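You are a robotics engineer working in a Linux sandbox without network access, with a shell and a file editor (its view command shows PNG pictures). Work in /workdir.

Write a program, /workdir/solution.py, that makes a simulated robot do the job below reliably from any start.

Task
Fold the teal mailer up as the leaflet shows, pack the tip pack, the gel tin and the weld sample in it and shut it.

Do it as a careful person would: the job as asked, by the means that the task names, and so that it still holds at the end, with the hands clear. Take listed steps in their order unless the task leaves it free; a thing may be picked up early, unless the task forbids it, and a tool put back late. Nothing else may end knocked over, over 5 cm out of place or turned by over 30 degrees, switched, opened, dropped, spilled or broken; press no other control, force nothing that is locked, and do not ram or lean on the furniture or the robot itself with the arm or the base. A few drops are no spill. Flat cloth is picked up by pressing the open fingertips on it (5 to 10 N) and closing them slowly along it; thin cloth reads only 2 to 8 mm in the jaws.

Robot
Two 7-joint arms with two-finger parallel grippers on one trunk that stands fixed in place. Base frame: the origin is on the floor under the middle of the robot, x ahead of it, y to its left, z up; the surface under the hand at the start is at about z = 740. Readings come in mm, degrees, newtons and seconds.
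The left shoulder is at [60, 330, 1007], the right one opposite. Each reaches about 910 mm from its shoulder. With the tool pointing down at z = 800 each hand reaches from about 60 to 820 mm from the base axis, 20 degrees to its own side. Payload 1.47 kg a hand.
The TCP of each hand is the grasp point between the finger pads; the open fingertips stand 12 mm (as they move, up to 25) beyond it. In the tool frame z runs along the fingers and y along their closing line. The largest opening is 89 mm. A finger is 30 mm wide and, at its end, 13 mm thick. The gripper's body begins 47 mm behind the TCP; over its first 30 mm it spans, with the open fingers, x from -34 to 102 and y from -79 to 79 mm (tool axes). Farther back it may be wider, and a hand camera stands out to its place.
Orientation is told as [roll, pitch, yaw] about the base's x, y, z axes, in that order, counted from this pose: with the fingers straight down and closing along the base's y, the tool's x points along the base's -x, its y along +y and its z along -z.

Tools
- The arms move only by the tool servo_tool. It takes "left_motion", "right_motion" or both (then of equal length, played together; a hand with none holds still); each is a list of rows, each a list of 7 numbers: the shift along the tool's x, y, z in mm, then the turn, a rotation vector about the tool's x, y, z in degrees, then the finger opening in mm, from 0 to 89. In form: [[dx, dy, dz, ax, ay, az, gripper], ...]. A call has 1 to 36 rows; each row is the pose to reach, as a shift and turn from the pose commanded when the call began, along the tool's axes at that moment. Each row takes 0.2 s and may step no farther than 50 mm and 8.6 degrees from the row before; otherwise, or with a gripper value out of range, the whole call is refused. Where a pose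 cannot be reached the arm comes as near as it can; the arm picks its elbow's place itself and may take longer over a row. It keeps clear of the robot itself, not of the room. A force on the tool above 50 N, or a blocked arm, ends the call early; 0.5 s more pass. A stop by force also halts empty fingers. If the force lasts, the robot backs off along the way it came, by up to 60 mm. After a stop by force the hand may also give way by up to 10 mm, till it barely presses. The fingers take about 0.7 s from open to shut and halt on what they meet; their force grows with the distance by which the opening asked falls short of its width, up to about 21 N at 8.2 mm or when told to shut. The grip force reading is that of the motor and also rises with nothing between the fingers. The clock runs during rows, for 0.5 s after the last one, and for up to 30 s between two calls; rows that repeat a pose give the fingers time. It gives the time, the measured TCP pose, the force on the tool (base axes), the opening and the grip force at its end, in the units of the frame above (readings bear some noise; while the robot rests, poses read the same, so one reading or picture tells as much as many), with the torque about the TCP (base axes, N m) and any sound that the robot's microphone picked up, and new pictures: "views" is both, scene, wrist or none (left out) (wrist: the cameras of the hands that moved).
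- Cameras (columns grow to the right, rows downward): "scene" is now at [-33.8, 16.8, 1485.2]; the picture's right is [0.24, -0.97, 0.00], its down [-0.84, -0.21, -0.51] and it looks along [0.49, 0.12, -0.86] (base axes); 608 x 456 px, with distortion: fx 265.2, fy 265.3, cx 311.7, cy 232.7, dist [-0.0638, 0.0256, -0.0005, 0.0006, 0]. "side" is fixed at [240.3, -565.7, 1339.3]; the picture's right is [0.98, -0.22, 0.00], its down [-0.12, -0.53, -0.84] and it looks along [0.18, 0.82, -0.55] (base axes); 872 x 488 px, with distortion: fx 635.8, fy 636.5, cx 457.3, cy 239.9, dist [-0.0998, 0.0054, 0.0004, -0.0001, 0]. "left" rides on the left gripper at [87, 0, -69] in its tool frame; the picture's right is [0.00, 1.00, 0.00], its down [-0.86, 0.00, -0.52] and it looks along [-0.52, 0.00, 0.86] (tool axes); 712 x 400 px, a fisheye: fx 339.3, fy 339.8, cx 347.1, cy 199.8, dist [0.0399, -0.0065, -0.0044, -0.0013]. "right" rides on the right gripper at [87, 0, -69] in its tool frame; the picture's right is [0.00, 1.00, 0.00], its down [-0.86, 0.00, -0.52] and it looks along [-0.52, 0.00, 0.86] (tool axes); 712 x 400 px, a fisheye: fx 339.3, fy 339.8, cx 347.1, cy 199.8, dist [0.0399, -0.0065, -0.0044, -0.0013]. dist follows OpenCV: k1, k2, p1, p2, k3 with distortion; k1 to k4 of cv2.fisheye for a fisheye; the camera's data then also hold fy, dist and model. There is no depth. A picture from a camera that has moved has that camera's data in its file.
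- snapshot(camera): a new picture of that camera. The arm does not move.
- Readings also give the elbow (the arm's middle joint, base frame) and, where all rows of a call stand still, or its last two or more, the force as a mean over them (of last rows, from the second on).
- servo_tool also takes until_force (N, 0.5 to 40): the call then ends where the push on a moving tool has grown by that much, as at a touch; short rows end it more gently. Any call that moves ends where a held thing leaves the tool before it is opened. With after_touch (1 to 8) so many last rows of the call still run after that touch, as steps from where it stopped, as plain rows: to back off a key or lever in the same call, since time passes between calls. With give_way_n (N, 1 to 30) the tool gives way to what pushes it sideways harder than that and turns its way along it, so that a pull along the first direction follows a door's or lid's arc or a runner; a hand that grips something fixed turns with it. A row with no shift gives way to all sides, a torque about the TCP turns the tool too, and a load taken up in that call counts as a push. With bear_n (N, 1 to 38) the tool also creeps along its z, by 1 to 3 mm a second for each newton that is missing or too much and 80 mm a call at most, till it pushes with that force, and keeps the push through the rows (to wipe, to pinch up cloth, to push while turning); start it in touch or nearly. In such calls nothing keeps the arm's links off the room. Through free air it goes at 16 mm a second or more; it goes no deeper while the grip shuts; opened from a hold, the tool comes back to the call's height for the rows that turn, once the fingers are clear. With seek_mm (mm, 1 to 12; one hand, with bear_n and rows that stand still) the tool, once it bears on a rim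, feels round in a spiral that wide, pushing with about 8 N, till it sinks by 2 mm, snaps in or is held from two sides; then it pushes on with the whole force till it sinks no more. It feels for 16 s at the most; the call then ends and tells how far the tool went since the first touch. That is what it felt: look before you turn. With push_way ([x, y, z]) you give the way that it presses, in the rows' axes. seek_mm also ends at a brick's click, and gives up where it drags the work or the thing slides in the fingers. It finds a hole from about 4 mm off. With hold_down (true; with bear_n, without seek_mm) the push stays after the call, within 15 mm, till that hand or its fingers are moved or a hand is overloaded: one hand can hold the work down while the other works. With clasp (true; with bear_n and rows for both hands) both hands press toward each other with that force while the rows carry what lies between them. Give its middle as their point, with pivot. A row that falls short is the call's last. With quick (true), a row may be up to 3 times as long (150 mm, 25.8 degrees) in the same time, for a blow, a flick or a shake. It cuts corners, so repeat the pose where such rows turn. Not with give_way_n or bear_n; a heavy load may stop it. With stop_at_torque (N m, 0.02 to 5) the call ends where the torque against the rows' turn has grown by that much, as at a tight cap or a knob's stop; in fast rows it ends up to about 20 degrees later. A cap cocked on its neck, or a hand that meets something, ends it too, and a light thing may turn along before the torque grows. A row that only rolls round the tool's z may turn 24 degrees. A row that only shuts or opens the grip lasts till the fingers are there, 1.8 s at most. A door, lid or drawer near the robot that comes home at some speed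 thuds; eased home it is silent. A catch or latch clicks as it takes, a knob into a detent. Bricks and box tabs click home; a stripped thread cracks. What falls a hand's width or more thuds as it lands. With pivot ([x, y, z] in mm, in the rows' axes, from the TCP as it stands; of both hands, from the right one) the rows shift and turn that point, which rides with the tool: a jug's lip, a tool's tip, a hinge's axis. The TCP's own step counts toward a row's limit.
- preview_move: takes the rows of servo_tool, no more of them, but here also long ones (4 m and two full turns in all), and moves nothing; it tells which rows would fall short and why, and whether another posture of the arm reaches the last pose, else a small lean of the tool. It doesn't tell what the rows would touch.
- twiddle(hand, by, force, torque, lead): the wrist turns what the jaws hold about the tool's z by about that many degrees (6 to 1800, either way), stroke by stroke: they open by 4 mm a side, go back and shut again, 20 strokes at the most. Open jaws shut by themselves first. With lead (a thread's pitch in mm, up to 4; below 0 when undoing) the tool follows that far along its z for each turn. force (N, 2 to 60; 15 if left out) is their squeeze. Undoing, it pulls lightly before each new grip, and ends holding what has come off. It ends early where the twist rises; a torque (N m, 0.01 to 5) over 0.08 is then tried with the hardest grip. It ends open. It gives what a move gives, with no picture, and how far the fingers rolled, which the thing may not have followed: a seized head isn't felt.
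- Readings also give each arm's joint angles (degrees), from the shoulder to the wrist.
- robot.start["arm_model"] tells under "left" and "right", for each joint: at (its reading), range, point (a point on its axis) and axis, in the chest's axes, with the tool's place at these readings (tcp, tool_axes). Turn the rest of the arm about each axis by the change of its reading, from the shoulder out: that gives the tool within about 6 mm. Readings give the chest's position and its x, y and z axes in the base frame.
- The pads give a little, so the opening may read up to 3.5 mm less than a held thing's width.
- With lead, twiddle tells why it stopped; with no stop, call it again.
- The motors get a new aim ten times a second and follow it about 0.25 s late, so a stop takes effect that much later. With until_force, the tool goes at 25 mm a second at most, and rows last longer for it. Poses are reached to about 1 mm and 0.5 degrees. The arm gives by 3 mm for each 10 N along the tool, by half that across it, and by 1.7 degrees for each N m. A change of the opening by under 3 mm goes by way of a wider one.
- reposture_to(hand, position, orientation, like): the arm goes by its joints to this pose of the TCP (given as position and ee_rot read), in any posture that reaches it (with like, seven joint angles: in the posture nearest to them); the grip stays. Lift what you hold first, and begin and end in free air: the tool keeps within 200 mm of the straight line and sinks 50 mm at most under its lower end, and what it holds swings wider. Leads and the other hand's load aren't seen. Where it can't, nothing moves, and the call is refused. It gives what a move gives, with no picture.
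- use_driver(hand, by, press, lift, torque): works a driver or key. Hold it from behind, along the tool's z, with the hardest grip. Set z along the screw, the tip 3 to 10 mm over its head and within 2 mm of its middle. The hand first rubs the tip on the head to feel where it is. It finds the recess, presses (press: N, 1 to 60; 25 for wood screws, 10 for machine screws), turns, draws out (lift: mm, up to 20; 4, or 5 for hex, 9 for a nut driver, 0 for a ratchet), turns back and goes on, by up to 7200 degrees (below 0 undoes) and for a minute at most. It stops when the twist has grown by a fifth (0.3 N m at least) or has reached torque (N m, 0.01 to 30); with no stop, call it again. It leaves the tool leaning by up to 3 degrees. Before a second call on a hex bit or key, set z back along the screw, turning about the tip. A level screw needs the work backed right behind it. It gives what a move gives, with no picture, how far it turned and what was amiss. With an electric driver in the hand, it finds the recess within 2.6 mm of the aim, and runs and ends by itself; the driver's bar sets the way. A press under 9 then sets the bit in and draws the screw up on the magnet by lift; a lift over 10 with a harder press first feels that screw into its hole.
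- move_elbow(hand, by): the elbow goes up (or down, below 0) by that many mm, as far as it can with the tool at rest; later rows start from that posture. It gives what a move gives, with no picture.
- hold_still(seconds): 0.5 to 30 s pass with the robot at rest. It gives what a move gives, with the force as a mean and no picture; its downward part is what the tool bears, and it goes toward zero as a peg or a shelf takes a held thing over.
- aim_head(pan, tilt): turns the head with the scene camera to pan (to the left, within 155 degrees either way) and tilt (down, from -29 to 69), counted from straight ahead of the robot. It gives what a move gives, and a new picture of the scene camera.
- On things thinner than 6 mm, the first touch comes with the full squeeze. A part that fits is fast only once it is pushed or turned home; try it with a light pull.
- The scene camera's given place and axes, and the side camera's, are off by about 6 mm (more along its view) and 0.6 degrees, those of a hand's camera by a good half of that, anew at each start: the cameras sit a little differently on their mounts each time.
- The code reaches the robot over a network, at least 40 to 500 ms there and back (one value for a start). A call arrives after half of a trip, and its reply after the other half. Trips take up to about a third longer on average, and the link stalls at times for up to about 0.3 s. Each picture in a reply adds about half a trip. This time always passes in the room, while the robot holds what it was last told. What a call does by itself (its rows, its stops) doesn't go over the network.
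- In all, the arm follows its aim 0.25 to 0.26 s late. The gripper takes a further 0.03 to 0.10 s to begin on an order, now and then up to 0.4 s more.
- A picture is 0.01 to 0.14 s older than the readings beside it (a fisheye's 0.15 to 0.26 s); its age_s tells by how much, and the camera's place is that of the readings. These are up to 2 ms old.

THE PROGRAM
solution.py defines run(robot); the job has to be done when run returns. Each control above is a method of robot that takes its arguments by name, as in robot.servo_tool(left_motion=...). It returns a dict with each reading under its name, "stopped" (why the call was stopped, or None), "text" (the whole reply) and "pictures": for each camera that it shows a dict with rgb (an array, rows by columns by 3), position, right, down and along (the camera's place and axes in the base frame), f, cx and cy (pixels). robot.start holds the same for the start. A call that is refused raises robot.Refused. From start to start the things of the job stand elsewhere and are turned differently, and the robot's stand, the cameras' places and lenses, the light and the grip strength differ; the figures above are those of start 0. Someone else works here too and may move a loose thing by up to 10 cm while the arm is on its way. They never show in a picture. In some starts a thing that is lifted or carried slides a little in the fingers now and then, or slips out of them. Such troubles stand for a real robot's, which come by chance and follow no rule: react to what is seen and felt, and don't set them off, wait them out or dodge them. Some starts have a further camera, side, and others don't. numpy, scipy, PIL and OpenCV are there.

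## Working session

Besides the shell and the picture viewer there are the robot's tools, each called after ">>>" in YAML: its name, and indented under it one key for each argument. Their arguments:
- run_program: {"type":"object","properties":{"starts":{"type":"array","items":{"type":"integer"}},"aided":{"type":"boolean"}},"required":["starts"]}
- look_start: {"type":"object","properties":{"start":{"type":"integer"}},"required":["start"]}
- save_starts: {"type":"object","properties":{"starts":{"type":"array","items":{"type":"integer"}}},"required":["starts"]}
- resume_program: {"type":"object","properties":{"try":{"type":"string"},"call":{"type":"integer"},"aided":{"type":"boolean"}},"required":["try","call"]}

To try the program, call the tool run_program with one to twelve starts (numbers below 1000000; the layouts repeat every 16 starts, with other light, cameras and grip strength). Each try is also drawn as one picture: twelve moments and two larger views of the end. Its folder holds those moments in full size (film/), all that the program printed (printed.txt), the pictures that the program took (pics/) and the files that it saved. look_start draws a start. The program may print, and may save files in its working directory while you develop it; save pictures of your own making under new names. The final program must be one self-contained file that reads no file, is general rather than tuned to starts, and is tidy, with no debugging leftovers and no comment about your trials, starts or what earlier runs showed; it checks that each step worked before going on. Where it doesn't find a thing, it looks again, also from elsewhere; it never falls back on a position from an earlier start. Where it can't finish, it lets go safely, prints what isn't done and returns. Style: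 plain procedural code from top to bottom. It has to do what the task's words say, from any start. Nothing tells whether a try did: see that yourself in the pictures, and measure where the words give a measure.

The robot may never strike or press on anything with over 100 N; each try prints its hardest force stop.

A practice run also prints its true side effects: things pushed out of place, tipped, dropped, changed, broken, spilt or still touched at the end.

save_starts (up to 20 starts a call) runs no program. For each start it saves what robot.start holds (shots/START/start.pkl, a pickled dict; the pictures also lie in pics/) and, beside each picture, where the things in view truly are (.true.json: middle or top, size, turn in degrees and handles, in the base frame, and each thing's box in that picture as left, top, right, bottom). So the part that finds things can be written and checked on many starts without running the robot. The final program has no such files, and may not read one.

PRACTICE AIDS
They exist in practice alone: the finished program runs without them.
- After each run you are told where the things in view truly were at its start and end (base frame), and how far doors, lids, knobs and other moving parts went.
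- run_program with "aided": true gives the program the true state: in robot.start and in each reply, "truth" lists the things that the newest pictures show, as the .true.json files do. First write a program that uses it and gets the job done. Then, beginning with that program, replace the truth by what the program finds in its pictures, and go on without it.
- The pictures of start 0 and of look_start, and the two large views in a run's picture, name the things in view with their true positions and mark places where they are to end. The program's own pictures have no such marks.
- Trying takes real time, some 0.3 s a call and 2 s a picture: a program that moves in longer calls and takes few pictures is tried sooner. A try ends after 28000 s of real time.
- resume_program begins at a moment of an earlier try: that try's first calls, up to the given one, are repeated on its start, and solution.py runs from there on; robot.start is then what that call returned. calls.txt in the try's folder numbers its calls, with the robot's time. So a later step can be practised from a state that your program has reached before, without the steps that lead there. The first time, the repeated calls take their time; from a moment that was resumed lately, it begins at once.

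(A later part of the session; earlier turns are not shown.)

>>> run_program:
  starts: [144,150,152,149]
  aided: true

```text
start 144: the program ran to its end; ended at 1375 s after 649 calls; force stops 0; side effects: none; picture: runs/075_start144/film.png
truly, at the start (base frame, mm): teal mailer middle [403.0, 233.0, 741.0], turned -86.0 degrees; tip pack middle [325.0, -50.0, 748.0], turned 165.0 degrees; teal mailer inside top [407.0, 234.0, 743.0], turned -86.0 degrees; gel tin middle [529.0, 3.0, 749.0], turned -124.0 degrees; weld sample middle [588.0, -79.0, 749.0], turned 147.0 degrees; teal mailer left back ear middle [474.0, 351.0, 741.0], turned to 0.0 degrees (shut 90.0, open 0.0); teal mailer left wall top middle [392.0, 388.0, 741.0], turned to -0.0 degrees (shut 90.0, open 0.0); teal mailer left outer wall middle [394.0, 356.0, 741.0], turned to -0.0 degrees (shut 90.0, open 0.0); teal mailer left inner wall middle [389.0, 419.0, 741.0], turned to -0.0 degrees (shut 90.0, open 0.0); teal mailer left lid wing middle [555.0, 348.0, 741.0], turned to 0.0 degrees (shut 90.0, open 0.0); teal mailer left front ear middle [316.0, 340.0, 741.0], turned to -0.0 degrees (shut 90.0, open 0.0); teal mailer back wall middle [483.0, 239.0, 741.0], turned to -0.0 degrees (shut 90.0, open 0.0); teal mailer right inner wall middle [416.0, 48.0, 741.0], turned to -0.0 degrees (shut 90.0, open 0.0); teal mailer lid middle [562.0, 245.0, 741.0], turned to -0.0 degrees (shut 90.0, open 0.0); teal mailer front wall middle [323.0, 228.0, 741.0], turned to 0.0 degrees (shut 90.0, open 0.0); teal mailer right wall top middle [414.0, 79.0, 741.0], turned to -0.0 degrees (shut 90.0, open 0.0)
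truly, at the end (base frame, mm): teal mailer middle [419.0, 312.0, 741.0], turned -109.0 degrees; tip pack middle [395.0, 255.0, 751.0], turned 162.0 degrees; teal mailer inside top [423.0, 310.0, 743.0], turned -109.0 degrees; gel tin middle [529.0, 3.0, 749.0], turned -124.0 degrees; weld sample middle [588.0, -79.0, 749.0], turned 147.0 degrees; teal mailer tuck flap middle [479.0, 291.0, 924.0], turned to 0.9 degrees (shut 90.0, open 0.0); teal mailer left lid wing middle [509.0, 389.0, 849.0], turned to 0.1 degrees (shut 90.0, open 0.0); teal mailer left wall top middle [449.0, 397.0, 800.0], turned to 82.3 degrees (shut 90.0, open 0.0); teal mailer lid middle [475.0, 292.0, 849.0], turned to 1.1 degrees (shut 90.0, open 0.0); teal mailer left front ear middle [420.0, 407.0, 770.0], turned to 89.4 degrees (shut 90.0, open 0.0); teal mailer left inner wall middle [448.0, 393.0, 772.0], turned to 96.9 degrees (shut 90.0, open 0.0); teal mailer left outer wall middle [450.0, 400.0, 771.0], turned to 89.5 degrees (shut 90.0, open 0.0); teal mailer left back ear middle [478.0, 386.0, 771.0], turned to 89.4 degrees (shut 90.0, open 0.0); practice torch middle [417.0, 670.0, 801.0], turned -90.0 degrees; teal mailer front wall middle [369.0, 329.0, 770.0], turned to 87.7 degrees (shut 90.0, open 0.0); teal mailer right lid wing middle [441.0, 195.0, 849.0], turned to 0.2 degrees (shut 90.0, open 0.0)
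truly, parts that move: teal mailer left back ear turns from 90 (shut) to 0 (open) degrees: 0 at the start, -27.8 to 143.5 on the way, 89.4 at the end; teal mailer left wall top turns from 90 (shut) to 0 (open) degrees: -0 at the start, -0 to 92.4 on the way, 82.3 at the end; teal mailer left outer wall turns from 90 (shut) to 0 (open) degrees: -0 at the start, -0.1 to 90.8 on the way, 89.5 at the end; teal mailer left inner wall turns from 90 (shut) to 0 (open) degrees: -0 at the start, -13.3 to 111.4 on the way, 96.9 at the end; teal mailer left lid wing turns from 90 (shut) to 0 (open) degrees: 0 at the start, 0 to 0.1 on the way, 0.1 at the end; teal mailer left front ear turns from 90 (shut) to 0 (open) degrees: -0 at the start, -32.5 to 156.4 on the way, 89.4 at the end; teal mailer back wall turns from 90 (shut) to 0 (open) degrees: -0 at the start, -0 to 148.1 on the way, 85.3 at the end; teal mailer right inner wall turns from 90 (shut) to 0 (open) degrees: -0 at the start, -7 to 111.4 on the way, 95.3 at the end
Trouble with packing the tip pack: forced.
Trouble with making way for the lid's wing: an item lies against the right wall.
Trouble with making way for the lid's wing: an item lies against the right wall.
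Trouble with making way for the lid's wing: an item lies against the right wall.
Trouble with making way for the lid's wing: the right hand cannot reach its place.
Trouble with making way for the lid's wing: the right hand cannot reach its place.
Not done: making way for the lid's wing, and whatever comes after it.

start 150: the program ran to its end; ended at 1388 s after 796 calls; force stops 0; side effects: none; picture: runs/075_start150/film.png
truly, at the start (base frame, mm): teal mailer middle [356.0, 191.0, 741.0], turned -87.0 degrees; tip pack middle [318.0, -100.0, 748.0], turned 40.0 degrees; teal mailer inside top [360.0, 192.0, 743.0], turned -87.0 degrees; gel tin middle [546.0, 7.0, 749.0], turned -179.0 degrees; weld sample middle [474.0, -100.0, 749.0], turned 172.0 degrees; teal mailer right inner wall middle [365.0, 5.0, 741.0], turned to -0.0 degrees (shut 90.0, open 0.0); teal mailer right wall top middle [364.0, 37.0, 741.0], turned to -0.0 degrees (shut 90.0, open 0.0); teal mailer left outer wall middle [349.0, 314.0, 741.0], turned to -0.0 degrees (shut 90.0, open 0.0); teal mailer left back ear middle [429.0, 308.0, 741.0], turned to 0.0 degrees (shut 90.0, open 0.0); teal mailer left wall top middle [348.0, 346.0, 741.0], turned to -0.0 degrees (shut 90.0, open 0.0); teal mailer right back ear middle [440.0, 83.0, 741.0], turned to 0.0 degrees (shut 90.0, open 0.0); teal mailer right outer wall middle [362.0, 69.0, 741.0], turned to -0.0 degrees (shut 90.0, open 0.0); teal mailer left front ear middle [271.0, 300.0, 741.0], turned to -0.0 degrees (shut 90.0, open 0.0); teal mailer left inner wall middle [346.0, 378.0, 741.0], turned to -0.0 degrees (shut 90.0, open 0.0); teal mailer back wall middle [436.0, 196.0, 741.0], turned to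 -0.0 degrees (shut 90.0, open 0.0); teal mailer front wall middle [275.0, 187.0, 741.0], turned to 0.0 degrees (shut 90.0, open 0.0)
truly, at the end (base frame, mm): teal mailer middle [394.0, 267.0, 741.0], turned -104.0 degrees; tip pack middle [405.0, 310.0, 751.0], turned 165.0 degrees; teal mailer inside top [398.0, 266.0, 743.0], turned -104.0 degrees; gel tin middle [382.0, 232.0, 752.0], turned -110.0 degrees; weld sample middle [384.0, 228.0, 770.0], turned 165.0 degrees; teal mailer left wall top middle [416.0, 355.0, 800.0], turned to 77.3 degrees (shut 90.0, open 0.0); teal mailer left lid wing middle [415.0, 346.0, 776.0], turned to 91.6 degrees (shut 90.0, open 0.0); teal mailer left front ear middle [386.0, 362.0, 770.0], turned to 89.4 degrees (shut 90.0, open 0.0); teal mailer left outer wall middle [417.0, 358.0, 771.0], turned to 89.7 degrees (shut 90.0, open 0.0); teal mailer left inner wall middle [415.0, 351.0, 773.0], turned to 101.8 degrees (shut 90.0, open 0.0); practice torch middle [417.0, 670.0, 801.0], turned -90.0 degrees; teal mailer left back ear middle [444.0, 348.0, 769.0], turned to 89.5 degrees (shut 90.0, open 0.0); teal mailer lid middle [394.0, 267.0, 797.0], turned to 91.3 degrees (shut 90.0, open 0.0); teal mailer front wall middle [343.0, 280.0, 770.0], turned to 86.8 degrees (shut 90.0, open 0.0); teal mailer tuck flap middle [347.0, 279.0, 769.0], turned to 88.2 degrees (shut 90.0, open 0.0); teal mailer back wall middle [443.0, 255.0, 771.0], turned to 91.3 degrees (shut 90.0, open 0.0)
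truly, parts that move: teal mailer right inner wall turns from 90 (shut) to 0 (open) degrees: -0 at the start, -8 to 115.6 on the way, 94.1 at the end; teal mailer right wall top turns from 90 (shut) to 0 (open) degrees: -0 at the start, -0.5 to 92.5 on the way, 85.1 at the end; teal mailer left outer wall turns from 90 (shut) to 0 (open) degrees: -0 at the start, -0.1 to 91 on the way, 89.7 at the end; teal mailer left back ear turns from 90 (shut) to 0 (open) degrees: 0 at the start, -24.5 to 144.8 on the way, 89.5 at the end; teal mailer left wall top turns from 90 (shut) to 0 (open) degrees: -0 at the start, -0 to 88.3 on the way, 77.3 at the end; teal mailer right back ear turns from 90 (shut) to 0 (open) degrees: 0 at the start, -24.5 to 144 on the way, 89.5 at the end; teal mailer right outer wall turns from 90 (shut) to 0 (open) degrees: -0 at the start, -0.1 to 90.5 on the way, 89.5 at the end; teal mailer left front ear turns from 90 (shut) to 0 (open) degrees: -0 at the start, -34.7 to 154.2 on the way, 89.4 at the end
Trouble with packing the gel tin: forced.
Trouble with packing the weld sample: forced.
The mailer is folded, packed and shut.

start 152: the program ran to its end; ended at 1734 s after 915 calls; force stops 0; side effects: none; picture: runs/075_start152/film.png
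truly, at the start (base frame, mm): teal mailer middle [325.0, 281.0, 741.0], turned -91.0 degrees; tip pack middle [623.0, 97.0, 748.0], turned 41.0 degrees; teal mailer inside top [329.0, 281.0, 743.0], turned -91.0 degrees; gel tin middle [642.0, -60.0, 749.0], turned -179.0 degrees; weld sample middle [447.0, -34.0, 749.0], turned -133.0 degrees; teal mailer left back ear middle [405.0, 392.0, 741.0], turned to 0.0 degrees (shut 90.0, open 0.0); teal mailer left outer wall middle [326.0, 403.0, 741.0], turned to -0.0 degrees (shut 90.0, open 0.0); teal mailer left wall top middle [326.0, 436.0, 741.0], turned to -0.0 degrees (shut 90.0, open 0.0); teal mailer back wall middle [405.0, 280.0, 741.0], turned to -0.0 degrees (shut 90.0, open 0.0); teal mailer left lid wing middle [486.0, 382.0, 741.0], turned to 0.0 degrees (shut 90.0, open 0.0); teal mailer left inner wall middle [327.0, 467.0, 741.0], turned to -0.0 degrees (shut 90.0, open 0.0); teal mailer lid middle [484.0, 279.0, 741.0], turned to -0.0 degrees (shut 90.0, open 0.0); teal mailer left front ear middle [247.0, 394.0, 741.0], turned to -0.0 degrees (shut 90.0, open 0.0); teal mailer front wall middle [244.0, 282.0, 741.0], turned to -0.0 degrees (shut 90.0, open 0.0); teal mailer tuck flap middle [559.0, 278.0, 741.0], turned to -0.0 degrees (shut 90.0, open 0.0); teal mailer right back ear middle [403.0, 167.0, 741.0], turned to 0.0 degrees (shut 90.0, open 0.0)
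truly, at the end (base frame, mm): teal mailer middle [382.0, 271.0, 741.0], turned -102.0 degrees; tip pack middle [390.0, 312.0, 751.0], turned 164.0 degrees; teal mailer inside top [386.0, 270.0, 743.0], turned -102.0 degrees; gel tin middle [380.0, 268.0, 752.0], turned -47.0 degrees; weld sample middle [367.0, 229.0, 752.0], turned -19.0 degrees; teal mailer left wall top middle [400.0, 359.0, 800.0], turned to 82.9 degrees (shut 90.0, open 0.0); teal mailer left lid wing middle [399.0, 350.0, 776.0], turned to 92.5 degrees (shut 90.0, open 0.0); teal mailer left outer wall middle [401.0, 362.0, 771.0], turned to 89.6 degrees (shut 90.0, open 0.0); teal mailer left inner wall middle [399.0, 355.0, 772.0], turned to 96.3 degrees (shut 90.0, open 0.0); teal mailer left front ear middle [370.0, 365.0, 770.0], turned to 89.4 degrees (shut 90.0, open 0.0); teal mailer left back ear middle [428.0, 353.0, 769.0], turned to 89.5 degrees (shut 90.0, open 0.0); practice torch middle [416.0, 670.0, 801.0], turned -90.0 degrees; teal mailer lid middle [382.0, 271.0, 797.0], turned to 91.3 degrees (shut 90.0, open 0.0); teal mailer front wall middle [330.0, 281.0, 770.0], turned to 87.1 degrees (shut 90.0, open 0.0); teal mailer tuck flap middle [334.0, 281.0, 769.0], turned to 88.2 degrees (shut 90.0, open 0.0); teal mailer back wall middle [432.0, 260.0, 771.0], turned to 91.3 degrees (shut 90.0, open 0.0)
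truly, parts that move: teal mailer left back ear turns from 90 (shut) to 0 (open) degrees: 0 at the start, -24.1 to 144.8 on the way, 89.5 at the end; teal mailer left outer wall turns from 90 (shut) to 0 (open) degrees: -0 at the start, -0 to 91 on the way, 89.6 at the end; teal mailer left wall top turns from 90 (shut) to 0 (open) degrees: -0 at the start, -0 to 92 on the way, 82.9 at the end; teal mailer back wall turns from 90 (shut) to 0 (open) degrees: -0 at the start, -0 to 146.6 on the way, 91.3 at the end; teal mailer left lid wing turns from 90 (shut) to 0 (open) degrees: 0 at the start, 0 to 163.2 on the way, 92.5 at the end; teal mailer left inner wall turns from 90 (shut) to 0 (open) degrees: -0 at the start, -15.8 to 114.2 on the way, 96.3 at the end; teal mailer lid turns from 90 (shut) to 0 (open) degrees: -0 at the start, -1.6 to 91.3 on the way, 91.3 at the end; teal mailer left front ear turns from 90 (shut) to 0 (open) degrees: -0 at the start, -36 to 158 on the way, 89.4 at the end
Trouble with packing the gel tin: forced.
Trouble with packing the weld sample: the weld sample is not in the fingers.
Trouble with packing the weld sample: forced.
Trouble with making way for the lid's wing: an item lies against the right wall.
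The mailer is folded, packed and shut.

start 149: the program ran to its end; ended at 1445 s after 819 calls; force stops 0; side effects: none; picture: runs/075_start149/film.png
truly, at the start (base frame, mm): teal mailer middle [478.0, 233.0, 741.0], turned -109.0 degrees; tip pack middle [380.0, -85.0, 748.0], turned 45.0 degrees; teal mailer inside top [482.0, 232.0, 743.0], turned -109.0 degrees; gel tin middle [481.0, -25.0, 749.0], turned -89.0 degrees; weld sample middle [571.0, -97.0, 749.0], turned -123.0 degrees; teal mailer right inner wall middle [419.0, 56.0, 741.0], turned to -0.0 degrees (shut 90.0, open 0.0); teal mailer right wall top middle [429.0, 86.0, 741.0], turned to -0.0 degrees (shut 90.0, open 0.0); teal mailer right back ear middle [517.0, 101.0, 741.0], turned to 0.0 degrees (shut 90.0, open 0.0); teal mailer right outer wall middle [439.0, 117.0, 741.0], turned to -0.0 degrees (shut 90.0, open 0.0); teal mailer left wall top middle [527.0, 380.0, 741.0], turned to -0.0 degrees (shut 90.0, open 0.0); teal mailer left outer wall middle [517.0, 349.0, 741.0], turned to -0.0 degrees (shut 90.0, open 0.0); teal mailer left inner wall middle [537.0, 410.0, 741.0], turned to -0.0 degrees (shut 90.0, open 0.0); teal mailer left front ear middle [439.0, 365.0, 741.0], turned to -0.0 degrees (shut 90.0, open 0.0); teal mailer right lid wing middle [597.0, 84.0, 741.0], turned to 0.0 degrees (shut 90.0, open 0.0); teal mailer left back ear middle [589.0, 314.0, 741.0], turned to 0.0 degrees (shut 90.0, open 0.0); teal mailer right front ear middle [367.0, 151.0, 741.0], turned to -0.0 degrees (shut 90.0, open 0.0)
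truly, at the end (base frame, mm): teal mailer middle [419.0, 270.0, 741.0], turned -103.0 degrees; tip pack middle [433.0, 314.0, 751.0], turned 165.0 degrees; teal mailer inside top [423.0, 269.0, 743.0], turned -103.0 degrees; gel tin middle [391.0, 242.0, 752.0], turned 29.0 degrees; weld sample middle [426.0, 275.0, 752.0], turned -15.0 degrees; teal mailer left wall top middle [440.0, 358.0, 800.0], turned to 75.5 degrees (shut 90.0, open 0.0); teal mailer left front ear middle [410.0, 365.0, 771.0], turned to 89.4 degrees (shut 90.0, open 0.0); teal mailer left lid wing middle [439.0, 349.0, 776.0], turned to 91.6 degrees (shut 90.0, open 0.0); teal mailer left inner wall middle [439.0, 354.0, 773.0], turned to 103.6 degrees (shut 90.0, open 0.0); teal mailer left outer wall middle [441.0, 361.0, 771.0], turned to 89.7 degrees (shut 90.0, open 0.0); practice torch middle [467.0, 670.0, 801.0], turned -90.0 degrees; teal mailer left back ear middle [468.0, 351.0, 769.0], turned to 89.5 degrees (shut 90.0, open 0.0); teal mailer lid middle [419.0, 270.0, 797.0], turned to 91.3 degrees (shut 90.0, open 0.0); teal mailer front wall middle [367.0, 282.0, 770.0], turned to 85.6 degrees (shut 90.0, open 0.0); teal mailer tuck flap middle [372.0, 281.0, 769.0], turned to 88.1 degrees (shut 90.0, open 0.0); teal mailer back wall middle [469.0, 258.0, 771.0], turned to 91.3 degrees (shut 90.0, open 0.0)
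truly, parts that move: teal mailer right inner wall turns from 90 (shut) to 0 (open) degrees: -0 at the start, -11.5 to 112.1 on the way, 95.6 at the end; teal mailer right wall top turns from 90 (shut) to 0 (open) degrees: -0 at the start, -0.5 to 91.1 on the way, 83.6 at the end; teal mailer right back ear turns from 90 (shut) to 0 (open) degrees: 0 at the start, -19.6 to 144.4 on the way, 89.5 at the end; teal mailer right outer wall turns from 90 (shut) to 0 (open) degrees: -0 at the start, -0.1 to 90.5 on the way, 89.5 at the end; teal mailer left wall top turns from 90 (shut) to 0 (open) degrees: -0 at the start, -0.9 to 84.2 on the way, 75.5 at the end; teal mailer left outer wall turns from 90 (shut) to 0 (open) degrees: -0 at the start, -0.1 to 90.5 on the way, 89.7 at the end; teal mailer left inner wall turns from 90 (shut) to 0 (open) degrees: -0 at the start, -4.3 to 118.4 on the way, 103.6 at the end; teal mailer left front ear turns from 90 (shut) to 0 (open) degrees: -0 at the start, -34.4 to 151.7 on the way, 89.4 at the end
Trouble with packing the tip pack: forced.
Trouble with packing the gel tin: forced.
The mailer is folded, packed and shut.
```

```bash
cd /workdir && ls src keep dev && cat src/f_pack.py src/g_run.py
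```

```text
dev:
aid.py
air.py
bend.py
both.py
e1.py
e10.py
e11.py
e12.py
e13.py
e14.py
e15.py
e16.py
e2.py
e3.py
e4.py
e5.py
e6.py
e7.py
e8.py
e9.py
g.py
lib.py
m.py
one.py
p.py
s1.py
s2.py
slip.py
t.py
two.py
var.py
x1.py
x2.py

keep:
e1.py
e10.py
e11.py
e12.py
e13.py
e14.py
e15.py
e16.py
e2.py
e3.py
e4.py
e5.py
e6.py
e7.py
e8.py
e9.py
final_068.py
g.py
lib.py
m.py
s1.py
s2.py
src_064
src_065
src_066
src_067
src_068
src_074

src:
a_model.py
b_vision.py
c_arms.py
d_survey.py
e_fold.py
f_pack.py
g_run.py
# ---------------------------------------------------------------- packing

# An item's face is what shows from above. `held` is its width in the fingers, `place` its u in the box.
Item = namedtuple('Item', 'length width face_height colour held grasp_height place')
ITEMS = {'tip pack': Item(70, 40, 17, 'white', 40, 3, -44),
         'gel tin': Item(45, 45, 18, 'orange', 47, 3, 43),
         'weld sample': Item(60, 36, 6, 'grey', 4, 7, -2)}
FLOOR_U, FLOOR_V = np.arange(-76, 77, 2), np.arange(-24, 43, 2)


def match_item(item, view, allowed):
    """The best score of the item's face, with bare bench around it, among the allowed cells; and its x, y and yaw."""
    warmth, brightness, redness, unlike = colours(view, item.face_height)
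    teal = from_above(view, 'teal', item.face_height) > 0.6
    grey = np.clip((0.62 - warmth) / 0.15, 0, 1) * (brightness > 0.2) * ~teal
    white = grey * ((brightness > 0.95) | (warmth < -0.5))
    orange = np.clip(2 * redness - 1.8, 0, 1) * np.clip(2 * warmth - 3.4, 0, 1)
    in_glare = np.clip(2 * redness * brightness - 3.4, 0, 1) * np.clip(25 * unlike - 2.4, 0, 1)
    face_map = np.float32({'orange': np.maximum(orange, in_glare), 'grey': grey, 'white': white}[item.colour])
    bare = np.float32((warmth > 0.62) & (warmth < 1.5) | teal & cells_near(to_base((0, 0, 0)), 200))
    offsets = CELL * np.stack(np.meshgrid(np.arange(-19, 20), np.arange(-19, 20), [0]), -1)[:, :, 0]
    best = (0, None)
    for yaw in np.arange(0., 180, 3 if item.length > item.width else 180):
        along, across, _ = np.moveaxis(abs(offsets @ turn(UP, yaw)), -1, 0)
        outside = np.maximum(along - item.length / 2, across - item.width / 2)
        if item.length == item.width:
            outside = np.hypot(along, across) - item.width / 2
        inside, ring = np.float32(np.clip([0.5 - outside / CELL, 2 - abs(outside - 11) / CELL], 0, 1))
        filled, clear = cv2.filter2D(face_map, -1, inside / inside.sum()), cv2.filter2D(bare, -1, ring / ring.sum())
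        score = allowed * filled * clear ** 2
        if score.max() > best[0]:
            best = (score.max(), np.r_[CELLS.reshape(-1, 3)[score.argmax(), :2], yaw])
    return best


def cells_near(place, distance):
    return np.linalg.norm(CELLS[..., :2] - place[:2], axis=-1) < distance


def spot_item(name, camera, near=None):
    """The item's x, y and yaw if the camera shows it outside the box. Near its last place a fainter match will do."""
    region, least = (cells_near(shoulder('right'), 800), 0.45) if near is None else (cells_near(near, 45), 0.15)
    score, found = match_item(ITEMS[name], take_views(camera)[0], region & ~cells_near(to_base((0, 0, 0)), 90))
    return found if score > least else None


def find_item(name):
    """Look for the item from the head and the parked hands, then from places over the bench."""
    for camera, place in (('scene', None), ('right', None), ('left', None),
                          ('right', (360, -60)), ('right', (520, -60)), ('right', (450, -300))):
        if place:
            hover(camera, Pose(np.array([*place, now['bench'] + 260]), upright(0), 89))
        found = spot_item(name, camera)
        if found is not None:
            return found
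    raise Failed(f'the {name} is not to be seen')


def grasp_pose(name, found, heading, height):
    """The right hand over the item, closing across its width. It leans back if the item lies far out."""
    item, middle = ITEMS[name], np.array([*found[:2], now['bench']])
    if item.length > item.width:
        heading += wrap(2 * (found[2] - heading)) / 2
    reach, opening = middle - shoulder('right'), max(item.held + 26, 66)
    axes = turn(np.cross(reach, UP), np.clip((np.hypot(*reach[:2]) - 665) / 4.3, 0, 15)) @ upright(heading)
    tips = middle + UP * (item.grasp_height + height + abs(axes[2, 0]) * 13 + abs(axes[2, 1]) * opening / 2)
    return Pose(tips - tip_reach(item.held) * axes[:, 2], axes, opening)


def room_for(name, found, heading):
    """How far the hand's body keeps from the standing lid at the grasp. The fingers need less room from the walls."""
    pose = grasp_pose(name, found, heading, 0)
    body = [(x, y) for x in range(-35, 106, 20) for y in range(-80, 81, 20) if np.hypot(x, y) < 81 or abs(y) < 30]
    u, v, _ = np.transpose([to_box(pose.tcp + pose.axes @ [x, y, -70]) for x, y in body])
    fingers = np.array([to_box(pose.tcp + pose.axes @ [x, y, 0])[:2] for x in (-15, 15) for y in (-50, 50)])
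    from_lid, from_walls = np.hypot(np.maximum(abs(u) - 132, 0), v - 60), np.max(abs(fingers) - [96, 55], 1)
    return min(25, from_lid.min(), from_walls.min() + 13)


def choose_heading(name, found):
    """The camera's side for the grasp: what suits the wrist, unless the box is in the way."""
    arm = bearing([*found[:2], 0] - shoulder('right'))
    headings_tried = [arm + angle for angle in (70, 110, 25, -20, -65, -110)]
    return max(headings_tried, key=lambda heading: room_for(name, found, heading))


def is_cramped(name, found):
    return room_for(name, found, choose_heading(name, found)) < 15


def slide(way):
    """Press the shut fingertips on the item under them and slide it this far along u."""
    require(nudge('right', -40 * UP, step=3, until_force=4), 'the item is not to be felt')
    legs = int(abs(way) // 15) + 1
    for _ in range(legs):
        bear('right', 8)
        nudge('right', (way / legs, 0, 0), step=5)
    nudge('right', 20 * UP)


def slide_clear(name, found):
    """Slide an item that lies too near the box to the right."""
    u, v, _ = to_box([*found[:2], now['bench']])
    way = 20
    while is_cramped(name, found + box_axes() @ [way, 0, 0]):
        way += 10
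    side = 1 if v > 57 else -1
    axes = leaning(35, 15 * side, (0, side, 0))
    above = tips_at((u - 4, v, 40), axes)
    hover('right', above._replace(tcp=above.tcp - 110 * axes[:, 2]), elbow=50)
    move('right', above, step=15)
    slide(way + 25)
    nudge('right', (60, 0, 80))
    park('right')


def holds(name):
    require(max(2, ITEMS[name].held - 7) < gap('right') < ITEMS[name].held + 3, f'the {name} is not in the fingers')


def pick(name):
    """Come down on the item in steps and look at each one, since someone may move it."""
    found = find_item(name)
    if is_cramped(name, found):
        slide_clear(name, found)
        found = find_item(name)
        require(not is_cramped(name, found), f'the {name} lies too near the box')
    heading = choose_heading(name, found)
    hover('right', grasp_pose(name, found, heading, 110), 230)
    for height in (70, 30, 25):
        before, found = found, spot_item(name, 'right', found)
        require(found is not None and np.hypot(*(found - before)[:2]) < 25, f'the {name} has moved')
        heading = headings('right', now['right'])[1]
        move('right', grasp_pose(name, found, heading, height))
    require(not move('right', grasp_pose(name, found, heading, 0), step=5, until_force=6), f'a finger met the {name}')
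    grip('right', 0, 0)
    holds(name)
    now['picked at'] = now['right']
    nudge('right', 85 * UP, step=20)
    holds(name)


def lay_in(name):
    """Lay the held item on a free part of the base.

    The hand goes round the lid's wing, comes in from the right and leans away from the nearer side wall.
    """
    item = ITEMS[name]
    place = min(range(-44, 44),
                key=lambda u: now['covered'][:, abs(FLOOR_U - u) < item.width / 2 + 3].sum() + 2 * abs(u - item.place))
    lean = np.interp(place, [-44, -2, 43], [12, 4, -12])

    def over_place(height, opening=0):
        axes = leaning(np.interp(height, [20, 45], [lean, 6]), -4, FRONT)
        u = place + min(height, 20) * np.tan(np.radians(lean))
        return tips_at((u, -1, CARD + item.grasp_height + height), axes, item.held)._replace(opening=opening)

    nudge('right', (max(0, 250 - to_box(now['right'].tcp)[0]), 0, 0))
    travel('right', tips_at((250, -10, 90), leaning(0, 0, FRONT)))
    holds(name)
    locate(take_views(*HANDS))
    travel('right', tips_at((200, -10, 90), leaning(0, 0, FRONT)))
    move('right', over_place(85))
    look()
    holds(name)
    lowest = 2 + 0.4 * abs(lean)
    if move('right', *(over_place(height) for height in (45, 20, lowest)), step=5, spin=3, until_force=5):
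        nudge('right', 3 * UP)
    holds(name)
    height = to_box(now['right'].tcp)[2] - to_box(over_place(lowest).tcp)[2] + lowest
    require(height < 30, f'the {name} does not go into the box')
    grip('right', item.held + 7, item.held + 7)
    del now['picked at']
    move('right', *(over_place(max(z, height), item.held + 7) for z in (20, 45, 100)), step=15)


def lookout(u):
    return tips_at((u, -20, 130), leaning(10, -10, FRONT), 89)


def look_into_box():
    """Which places of the base are covered, and which of them by the orange tin."""
    travel('right', lookout(0))
    view = take_views('right')[0]
    locate([view])
    floor = np.array([[to_base((u, v, 10)) for u in FLOOR_U] for v in FLOOR_V])
    wall = np.array([[to_base((u, 50, z)) for u in range(-60, 61, 4)] for z in range(25, 50, 4)])
    floor_hue, wall_hue = (sample(view['hue'], project(view, points)) for points in (floor, wall))
    move('right', lookout(250))
    return floor_hue < 0.55 * np.median(wall_hue), floor_hue < -0.15


def has_arrived(name):
    """Whether more of the base, or of the tin, is covered now, by about the item's size."""
    covered, orange = look_into_box()
    area = 4 * (covered.sum() - now['covered'].sum() + max(0, now['orange'].sum() - orange.sum()))
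    arrived = area > 0.35 * ITEMS[name].length * ITEMS[name].width
    if arrived:
        now.update(covered=covered, orange=orange)
    return arrived


def pack(name):
    if name in now['tried']:
        hover('right', lookout(250))
        if has_arrived(name):
            return
        park('right')
    pick(name)
    now['tried'].add(name)
    lay_in(name)
    require(has_arrived(name), f'the {name} is not in the box')


def blocks_wing():
    return now['covered'][:, -1].sum() > 15


def make_way_for_wing():
    """If an item has fallen against the right wall, where the lid's wing goes, slide it toward the middle."""
    if blocks_wing():
        above = tips_at((58, min(10, FLOOR_V[now['covered'][:, -1]].mean()), 55), leaning(-12, -8, FRONT))
        hover('right', lookout(250)._replace(opening=0))
        move('right', shifted(above, 60 * UP), above)
        slide(-23)
        nudge('right', 80 * UP)
        now['covered'], now['orange'] = look_into_box()
        require(not blocks_wing(), 'an item lies against the right wall')


# ---------------------------------------------------------------- shutting

def fold_wing(hand):
    """Sweep a wing of the standing lid round to the front and pinch it against the lid."""
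    s, other, wing = SIDE[hand], OTHER[hand], f'{hand} lid wing'
    axes = leaning(45 * s, 0, outward(hand))

    def pad(u, v, opening=58):
        """The front pad at v from the lid."""
        return pad_at((s * u, on_panel('lid', 0, 158)[1] + 1 + v, 108), axes, opening, FRONT, -15)

    def push(angle):
        cos, sin = np.cos(np.radians(angle)), np.sin(np.radians(angle))
        radius, thickness = np.interp(angle, [60, 100], [42, 40]), np.interp(angle, [0, 45, 89, 91], [13, 7, 7, 0])
        return pad(82 + radius * cos + 1.4 * sin, thickness - radius * sin + 1.4 * cos)

    hover(other, shifted(wall_pinch(other, -12, 130, 30), 70 * outward(other) + 15 * FRONT))
    hover(hand, shifted(pad(142, 24), 40 * UP), 220)
    look('back wall', 'lid', wing)
    pinch_wall(other, -12)
    look('back wall', 'lid')
    move(hand, pad(140, 22), pad(124, 20))
    move(hand, *(push(angle) for angle in range(10, 121, 10)))
    move(hand, pad(54, -30, 45), pad(52, -22, 28), pad(52, -14, 16), pad(52, -12, 14), pad(52, -12, 14))
    wait(2)
    move(hand, pad(52, -22, 30), pad(56, -34, 50), pad(70, -44, 62), pad(95, -44, 62),
         shifted(pad(145, -44, 62), 40 * UP), step=20)
    leave_wall(other)
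    now['mailer'][wing] = 94
    look(wing, 'back wall', 'lid')
    stands(wing, 80)


LID_HINGE = np.array([0, 53.5, 59.3])


def on_lid(u, slope, short=0.):
    """A point of the lid, `short` from the tuck flap's crease, with the lid open by `slope`."""
    return polar(LID_HINGE, FRONT, slope, 99.6 - short) + [u, 0, 0]


def back_stop(v, height=30):
    """The left hand's open fingers as a stop behind the back wall, their front at v."""
    axes = leaning(-28, 35, -FRONT)
    front = min((box_axes().T @ axes @ [x, y, 0])[1] for x in (-15, 15) for y in (-48, 48))
    return tips_at((-15, v - front, height), axes, 89)


def crease_tuck():
    """Take the tuck flap at its corner and bend it to the front."""
    slope = lid_slope() - 2

    def holding(bend, opening=0, back=0):
        axes = turn(box_axes()[:, 0], 90 - slope + bend) @ leaning(45, 0, (-1, 0, 0))
        pose = tips_at(polar(on_lid(42, slope), FRONT, slope - bend, 29), axes, opening)
        return pose._replace(tcp=pose.tcp - back * axes[:, 2])

    first = now['mailer']['tuck flap']
    hover('right', holding(first, 40, 80))
    move('right', holding(first, 40), step=15)
    move('right', *(holding(first, opening) for opening in (15, 0, 0, 0)))
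    require(1.2 < gap('right') < 7, 'the tuck flap is not in the fingers')
    move('right', *(holding(bend) for bend in np.linspace(first, 90, 19)))
    wait(2)
    move('right', *(holding(bend) for bend in (80, 70, 60, 52)),
         holding(52, 15), holding(52, 30), holding(52, 30), holding(52, 30, 80))
    now['mailer']['tuck flap'] = 50


def rolled(roll):
    return turn(box_axes()[:, 0], roll) @ leaning(15, 0, (-1, 0, 0))


def astride(slope, bend, roll, radius):
    """The front finger on the tuck flap, at this radius, and the rear one on the lid, so that both angles are held."""
    front = polar(polar(on_lid(15, slope), FRONT, slope - bend, radius), FRONT, slope - bend + 90, CARD / 2)
    return pad_at(front, rolled(roll), 32, FRONT, -15)


def rear_finger(slope, short, roll, opening):
    return pad_at(polar(on_lid(15, slope, short), FRONT, slope + 90, CARD / 2), rolled(roll), opening, -FRONT, -15)


def lid_slope():
    return 180 - now['mailer']['back wall'] - now['mailer']['lid']


def bend_tuck_in():
    """Bring the lid to half open with its tuck flap bent well in, whether it stands or has sunk."""
    def stages():
        slope = lid_slope()
        if slope > 72:
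            return ((89, 55, -5, 31), (86, 70, -5, 30), (83, 82, -5, 30), (80, 92, -8, 30),
                    (74, 100, -10, 29), (66, 106, -7, 28), (57, 112, -2, 27))
        return (slope, 55, 15, 30), (slope, 70, 20, 30), (44, 85, 20, 29), (45, 100, 15, 27)

    hover('right', shifted(astride(*stages()[0]), 70 * UP))
    move('left', back_stop(50), step=3)
    look('back wall', 'lid', 'tuck flap')
    # The back wall now lies against the left hand, which tells its place better than the pictures.
    x, y, _ = to_base(FRONT * (box_axes().T @ (back_stop(54).tcp - measured('left').tcp))[1])
    now['mailer'].update(x=x, y=y)
    stands('tuck flap', 30)
    move('right', shifted(astride(*stages()[0]), 15 * UP), step=15)
    move('right', *(astride(*stage) for stage in stages()), step=6)


def steer_tuck_down():
    """Lower the lid till the tuck flap is behind the front wall. If it meets the wall, it is bent farther."""
    move('right', astride(46, 117, 5, 25), step=6)
    give = (0, (now['right'].tcp - measured('right').tcp) @ box_axes()[:, 1], 0)
    for bend in (121, 131):
        move('right', shifted(astride(36, bend, 12, 24), give), step=6)
        way = shifted(astride(26, bend, 18, 23), give), shifted(astride(18, bend - 5, 21, 22), give)
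        if not move('right', *way, step=4, until_force=10):
            return
    raise Failed('the tuck flap meets the front wall')


def shut_lid():
    """Crease the tuck flap, steer it in behind the front wall and press the lid down."""
    behind = tips_at((-75, 125, 140), leaning(-28, 10, -FRONT), 89)
    hover('right', tips_at((170, -20, 200), leaning(25, 0, FRONT), 89))
    hover('left', behind, 260, 45)
    look('back wall', 'lid', 'tuck flap')
    move('left', back_stop(95, 90), back_stop(70))
    move('left', back_stop(55), step=8)
    look('back wall', 'lid', 'tuck flap')
    if now['mailer']['tuck flap'] < 30 and lid_slope() > 72:
        crease_tuck()
    if lid_slope() > 18:
        bend_tuck_in()
        steer_tuck_down()
        move('right', *(rear_finger(*stage) for stage in ((14, 32, 15, 38), (13, 32, 7, 48), (12, 31, 0, 58))), step=4)
    else:
        hover('right', shifted(rear_finger(11, 30, 0, 70), 30 * UP))
    move('right', *(rear_finger(slope, short, 0, 70) for slope, short in ((11, 30), (6, 27), (2, 26))), step=4)
    bear('right', 8)
    wait(2)
    pressed_to = to_box(measured('right').tcp)[2] - tip_reach(70)
    nudge('right', 20 * UP, step=5)
    nudge('right', 120 * UP)
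    move('left', back_stop(75, 45), back_stop(95, 90), behind)
    lid, tuck = (90, 88) if pressed_to < 65 else (50, 45)
    now['mailer'].update({'back wall': 90, 'lid': lid, 'tuck flap': tuck})
    wait(3)
    look('lid')
    stands('lid', 78)
    require(pressed_to < 66, 'the lid does not go down')


# ---------------------------------------------------------------- the job

def let_go():
    """Put back what is carried, open the fingers a little and draw low hands back along their fingers."""
    place = now.pop('picked at', None)
    if place and gap('right') > 2:
        with suppress(Failed):
            travel('right', shifted(place, 25 * UP), 240)
            move('right', place, step=5, until_force=4)
    for hand in HANDS:
        now[hand] = measured(hand)
        if now[hand].tcp[2] < now['bench'] + 280:
            with suppress(Failed):
                grip(hand, *[min(89, gap(hand) + 12)] * 2)
                move(hand, now[hand]._replace(tcp=now[hand].tcp - 60 * now[hand].axes[:, 2]), step=15)


def achieve(aim, step, *arguments):
    """Do a step from the parked hands. If it fails, let go, see how things stand and try again."""
    now['clicks'] = 0
    for attempt in range(5):
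        try:
            park(*HANDS)
            if attempt and step is not survey:
                look_afresh()
            return step(*arguments)
        except (Failed, now['robot'].Refused) as trouble:
            print(f'Trouble with {aim}: {trouble}.')
            let_go()
    raise Failed(aim)


def run(robot):
    nowhere = np.zeros((len(FLOOR_V), len(FLOOR_U)), bool)
    now.update(robot=robot, reply=robot.start, mailer=dict.fromkeys(POSE, 0.), bench=740.,
               clicks=0, locked=set(), tried=set(), covered=nowhere, orange=nowhere)
    for hand in HANDS:
        now[hand] = Pose(None, None, min(89., gap(hand)))
        now[hand] = measured(hand)
    try:
        achieve('finding the blank', survey)
        achieve('bringing the blank to hand', place_blank)
        achieve('raising the front wall', raise_front)
        achieve('folding the front wall', fold_front)
        achieve('folding the back wall', fold_back)
        achieve('turning the right ears in', fold_ears, 'right')
        achieve('turning the left ears in', fold_ears, 'left')
        achieve('squaring the walls', square_walls)
        achieve('folding the left wall', fold_side, 'left')
        achieve('folding the right wall', fold_side, 'right')
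        for name in ITEMS:
            achieve(f'packing the {name}', pack, name)
            achieve("making way for the lid's wing", make_way_for_wing)
        achieve("folding the lid's right wing", fold_wing, 'right')
        achieve("folding the lid's left wing", fold_wing, 'left')
        achieve('shutting the lid', shut_lid)
        print('The mailer is folded, packed and shut.')
    except Failed as aim:
        print(f'Not done: {aim}, and whatever comes after it.')
    with suppress(Failed):
        park(*HANDS)
```

```bash
cd /workdir && ls runs/075_start144 && grep -n -i "INBOX\|slide" runs/075_start144/log.txt | head -40; tail -20 runs/075_start144/printed.txt
```

```text
calls.txt
cp_fold_back.pkl
cp_fold_ears_left.pkl
cp_fold_ears_right.pkl
cp_fold_front.pkl
cp_fold_side_left.pkl
cp_fold_side_right.pkl
cp_pack_tippack.pkl
cp_place_blank.pkl
cp_raise_front.pkl
cp_square_walls.pkl
cp_survey.pkl
film
film.png
log.txt
pics
printed.txt
solution.py
v0016_find_blank-survey.pkl
v0050_find_blank-survey.pkl
v0069_survey-achieve.pkl
v0076_survey-achieve.pkl
v0084_survey-achieve.pkl
v0101_survey-achieve.pkl
v0108_survey-achieve.pkl
v0116_survey-achieve.pkl
v0127_choose_work_place-choose_work_place.pkl
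v0144_place_blank-achieve.pkl
v0188_place_blank-achieve.pkl
v0223_look-look.pkl
v0281_look-look.pkl
v0319_look-look.pkl
v0332_look-look.pkl
v0358_look-look.pkl
v0394_look-look.pkl
v0407_look-look.pkl
v0448_look-look.pkl
v0479_look-look.pkl
v0515_look-look.pkl
v0546_look-look.pkl
v0584_look-look.pkl
v0620_look-look.pkl
v0651_look-look.pkl
v0686_look-look.pkl
v0720_look-look.pkl
v0751_look-look.pkl
v0762_look-look.pkl
v0807_look-look.pkl
v0851_look-look.pkl
v0886_look-look.pkl
v0898_look-look.pkl
v0941_look-look.pkl
v0987_look-look.pkl
v1008_spot_item-spot_item.pkl
v1021_spot_item-spot_item.pkl
v1027_spot_item-spot_item.pkl
v1032_spot_item-spot_item.pkl
v1067_look_afresh-achieve.pkl
v1096_look_into_box-look_into_box.pkl
v1137_look_into_box-look_into_box.pkl
v1156_look_afresh-achieve.pkl
v1199_look_into_box-look_into_box.pkl
v1218_look_afresh-achieve.pkl
v1263_look_into_box-look_into_box.pkl
v1281_look_afresh-achieve.pkl
v1335_look_afresh-achieve.pkl
457:INBOX 635 0 33 {'tip': ([61, -3, 11], -89, 0), 'gel': ([173, 203, 9], -16, 0), 'wel': ([232, 285, 9], -105, 0)}
466:1126 slide<make_way_for_wing r [57  8 23] F [0 1 0] g 0.0 gf19 e0.0   stopped in row 14 (right hand): the force on the tool changed by as much as was asked; the commanded pose now lies on the row's line, as far along as the tool got
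467:1127 bear<slide r [57  8 23] F [2 0 4] g 0.0 gf20 e2.1   
468:1128 bear<slide r [57  8 23] F [ 3 -2  6] g 0.0 gf20 e3.2   
469:1129 bear<slide r [57  8 23] F [ 5 -1  8] g 0.0 gf19 e4.9   
470:1131 slide<make_way_for_wing r [45  9 23] F [2 0 7] g 0.0 gf20 e5.3 x:397, y:242  
471:1132 slide<make_way_for_wing r [34 10 23] F [ 2 -1  7] g 0.0 gf20 e5.5 x:402, y:251, yaw:-110  
472:1133 slide<make_way_for_wing r [35  8 37] F [1 0 0] g 0.0 gf20 e1.3   
477:INBOX 669 0 34 {'tip': ([62, -2, 11], -89, 0), 'gel': ([192, 205, 9], -15, 0), 'wel': ([250, 288, 9], -104, 0)}
489:1188 slide<make_way_for_wing r [57  9 23] F [1 0 0] g 0.0 gf19 e0.0   stopped in row 14 (right hand): the force on the tool changed by as much as was asked; the commanded pose now lies on the row's line, as far along as the tool got
490:1189 bear<slide r [57  9 23] F [-1 -1  2] g 0.0 gf19 e2.3   
491:1190 bear<slide r [57  9 23] F [ 2 -2  8] g 0.0 gf19 e3.7   
492:1192 slide<make_way_for_wing r [46 10 23] F [ 3 -1  6] g 0.0 gf19 e3.9 x:407, y:261  
493:1193 bear<slide r [46 10 23] F [ 3 -1  7] g 0.0 gf19 e4.4   
494:1194 slide<make_way_for_wing r [35 11 23] F [3 0 7] g 0.0 gf19 e4.5 x:411, y:272  
495:1195 slide<make_way_for_wing r [35 10 39] F [ 0  0 -1] g 0.0 gf19 e0.8   
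500:INBOX 655 0 34 {'tip': ([62, -2, 11], -89, 0), 'gel': ([215, 202, 9], -15, 0), 'wel': ([273, 285, 9], -104, 0)}
512:1250 slide<make_way_for_wing r [58 10 23] F [0 0 0] g 0.0 gf15 e0.0   stopped in row 13 (right hand): the force on the tool changed by as much as was asked; the commanded pose now lies on the row's line, as far along as the tool got
513:1252 bear<slide r [57 10 23] F [1 0 3] g 0.0 gf15 e2.1   
514:1253 bear<slide r [57  9 23] F [ 2 -1  5] g 0.0 gf15 e3.5   
515:1254 bear<slide r [57  9 23] F [ 4  0 10] g 0.0 gf15 e6.1   
516:1255 slide<make_way_for_wing r [46 10 23] F [ 4 -1  9] g 0.0 gf15 e6.2 x:415, y:282  
517:1257 slide<make_way_for_wing r [34 10 23] F [ 5 -1  9] g 0.0 gf16 e6.1 x:419, y:293  
518:1258 slide<make_way_for_wing r [35 10 36] F [0 0 0] g 0.0 gf15 e0.9   
523:INBOX 655 0 33 {'tip': ([62, -2, 11], -89, 0), 'gel': ([238, 203, 9], -15, 0), 'wel': ([295, 286, 9], -104, 0)}
535:1313 slide<make_way_for_wing r [57  9 23] F [1 1 0] g 0.1 gf20 e0.0   stopped in row 14 (right hand): the force on the tool changed by as much as was asked; the commanded pose now lies on the row's line, as far along as the tool got
536:1314 bear<slide r [57  9 23] F [2 0 4] g 0.1 gf20 e2.2   
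537:1315 bear<slide r [56  9 23] F [2 0 6] g 0.1 gf20 e3.5   
538:1316 bear<slide r [56  9 23] F [4 0 8] g 0.1 gf20 e4.6   
539:1318 slide<make_way_for_wing r [45  8 23] F [1 0 7] g 0.1 gf19 e4.8 x:422, y:304  
540:1319 slide<make_way_for_wing r [45  8 23] F [1 0 7] g 0.1 gf19 e0.0   right hand out of reach, approached as far as the arm can: row 1 (row 1: the arm is stretched; short by 4.0 mm and 0.0 degrees)
Trouble with packing the tip pack: forced.
Trouble with making way for the lid's wing: an item lies against the right wall.
Trouble with making way for the lid's wing: an item lies against the right wall.
Trouble with making way for the lid's wing: an item lies against the right wall.
Trouble with making way for the lid's wing: the right hand cannot reach its place.
Trouble with making way for the lid's wing: the right hand cannot reach its place.
Not done: making way for the lid's wing, and whatever comes after it.
```

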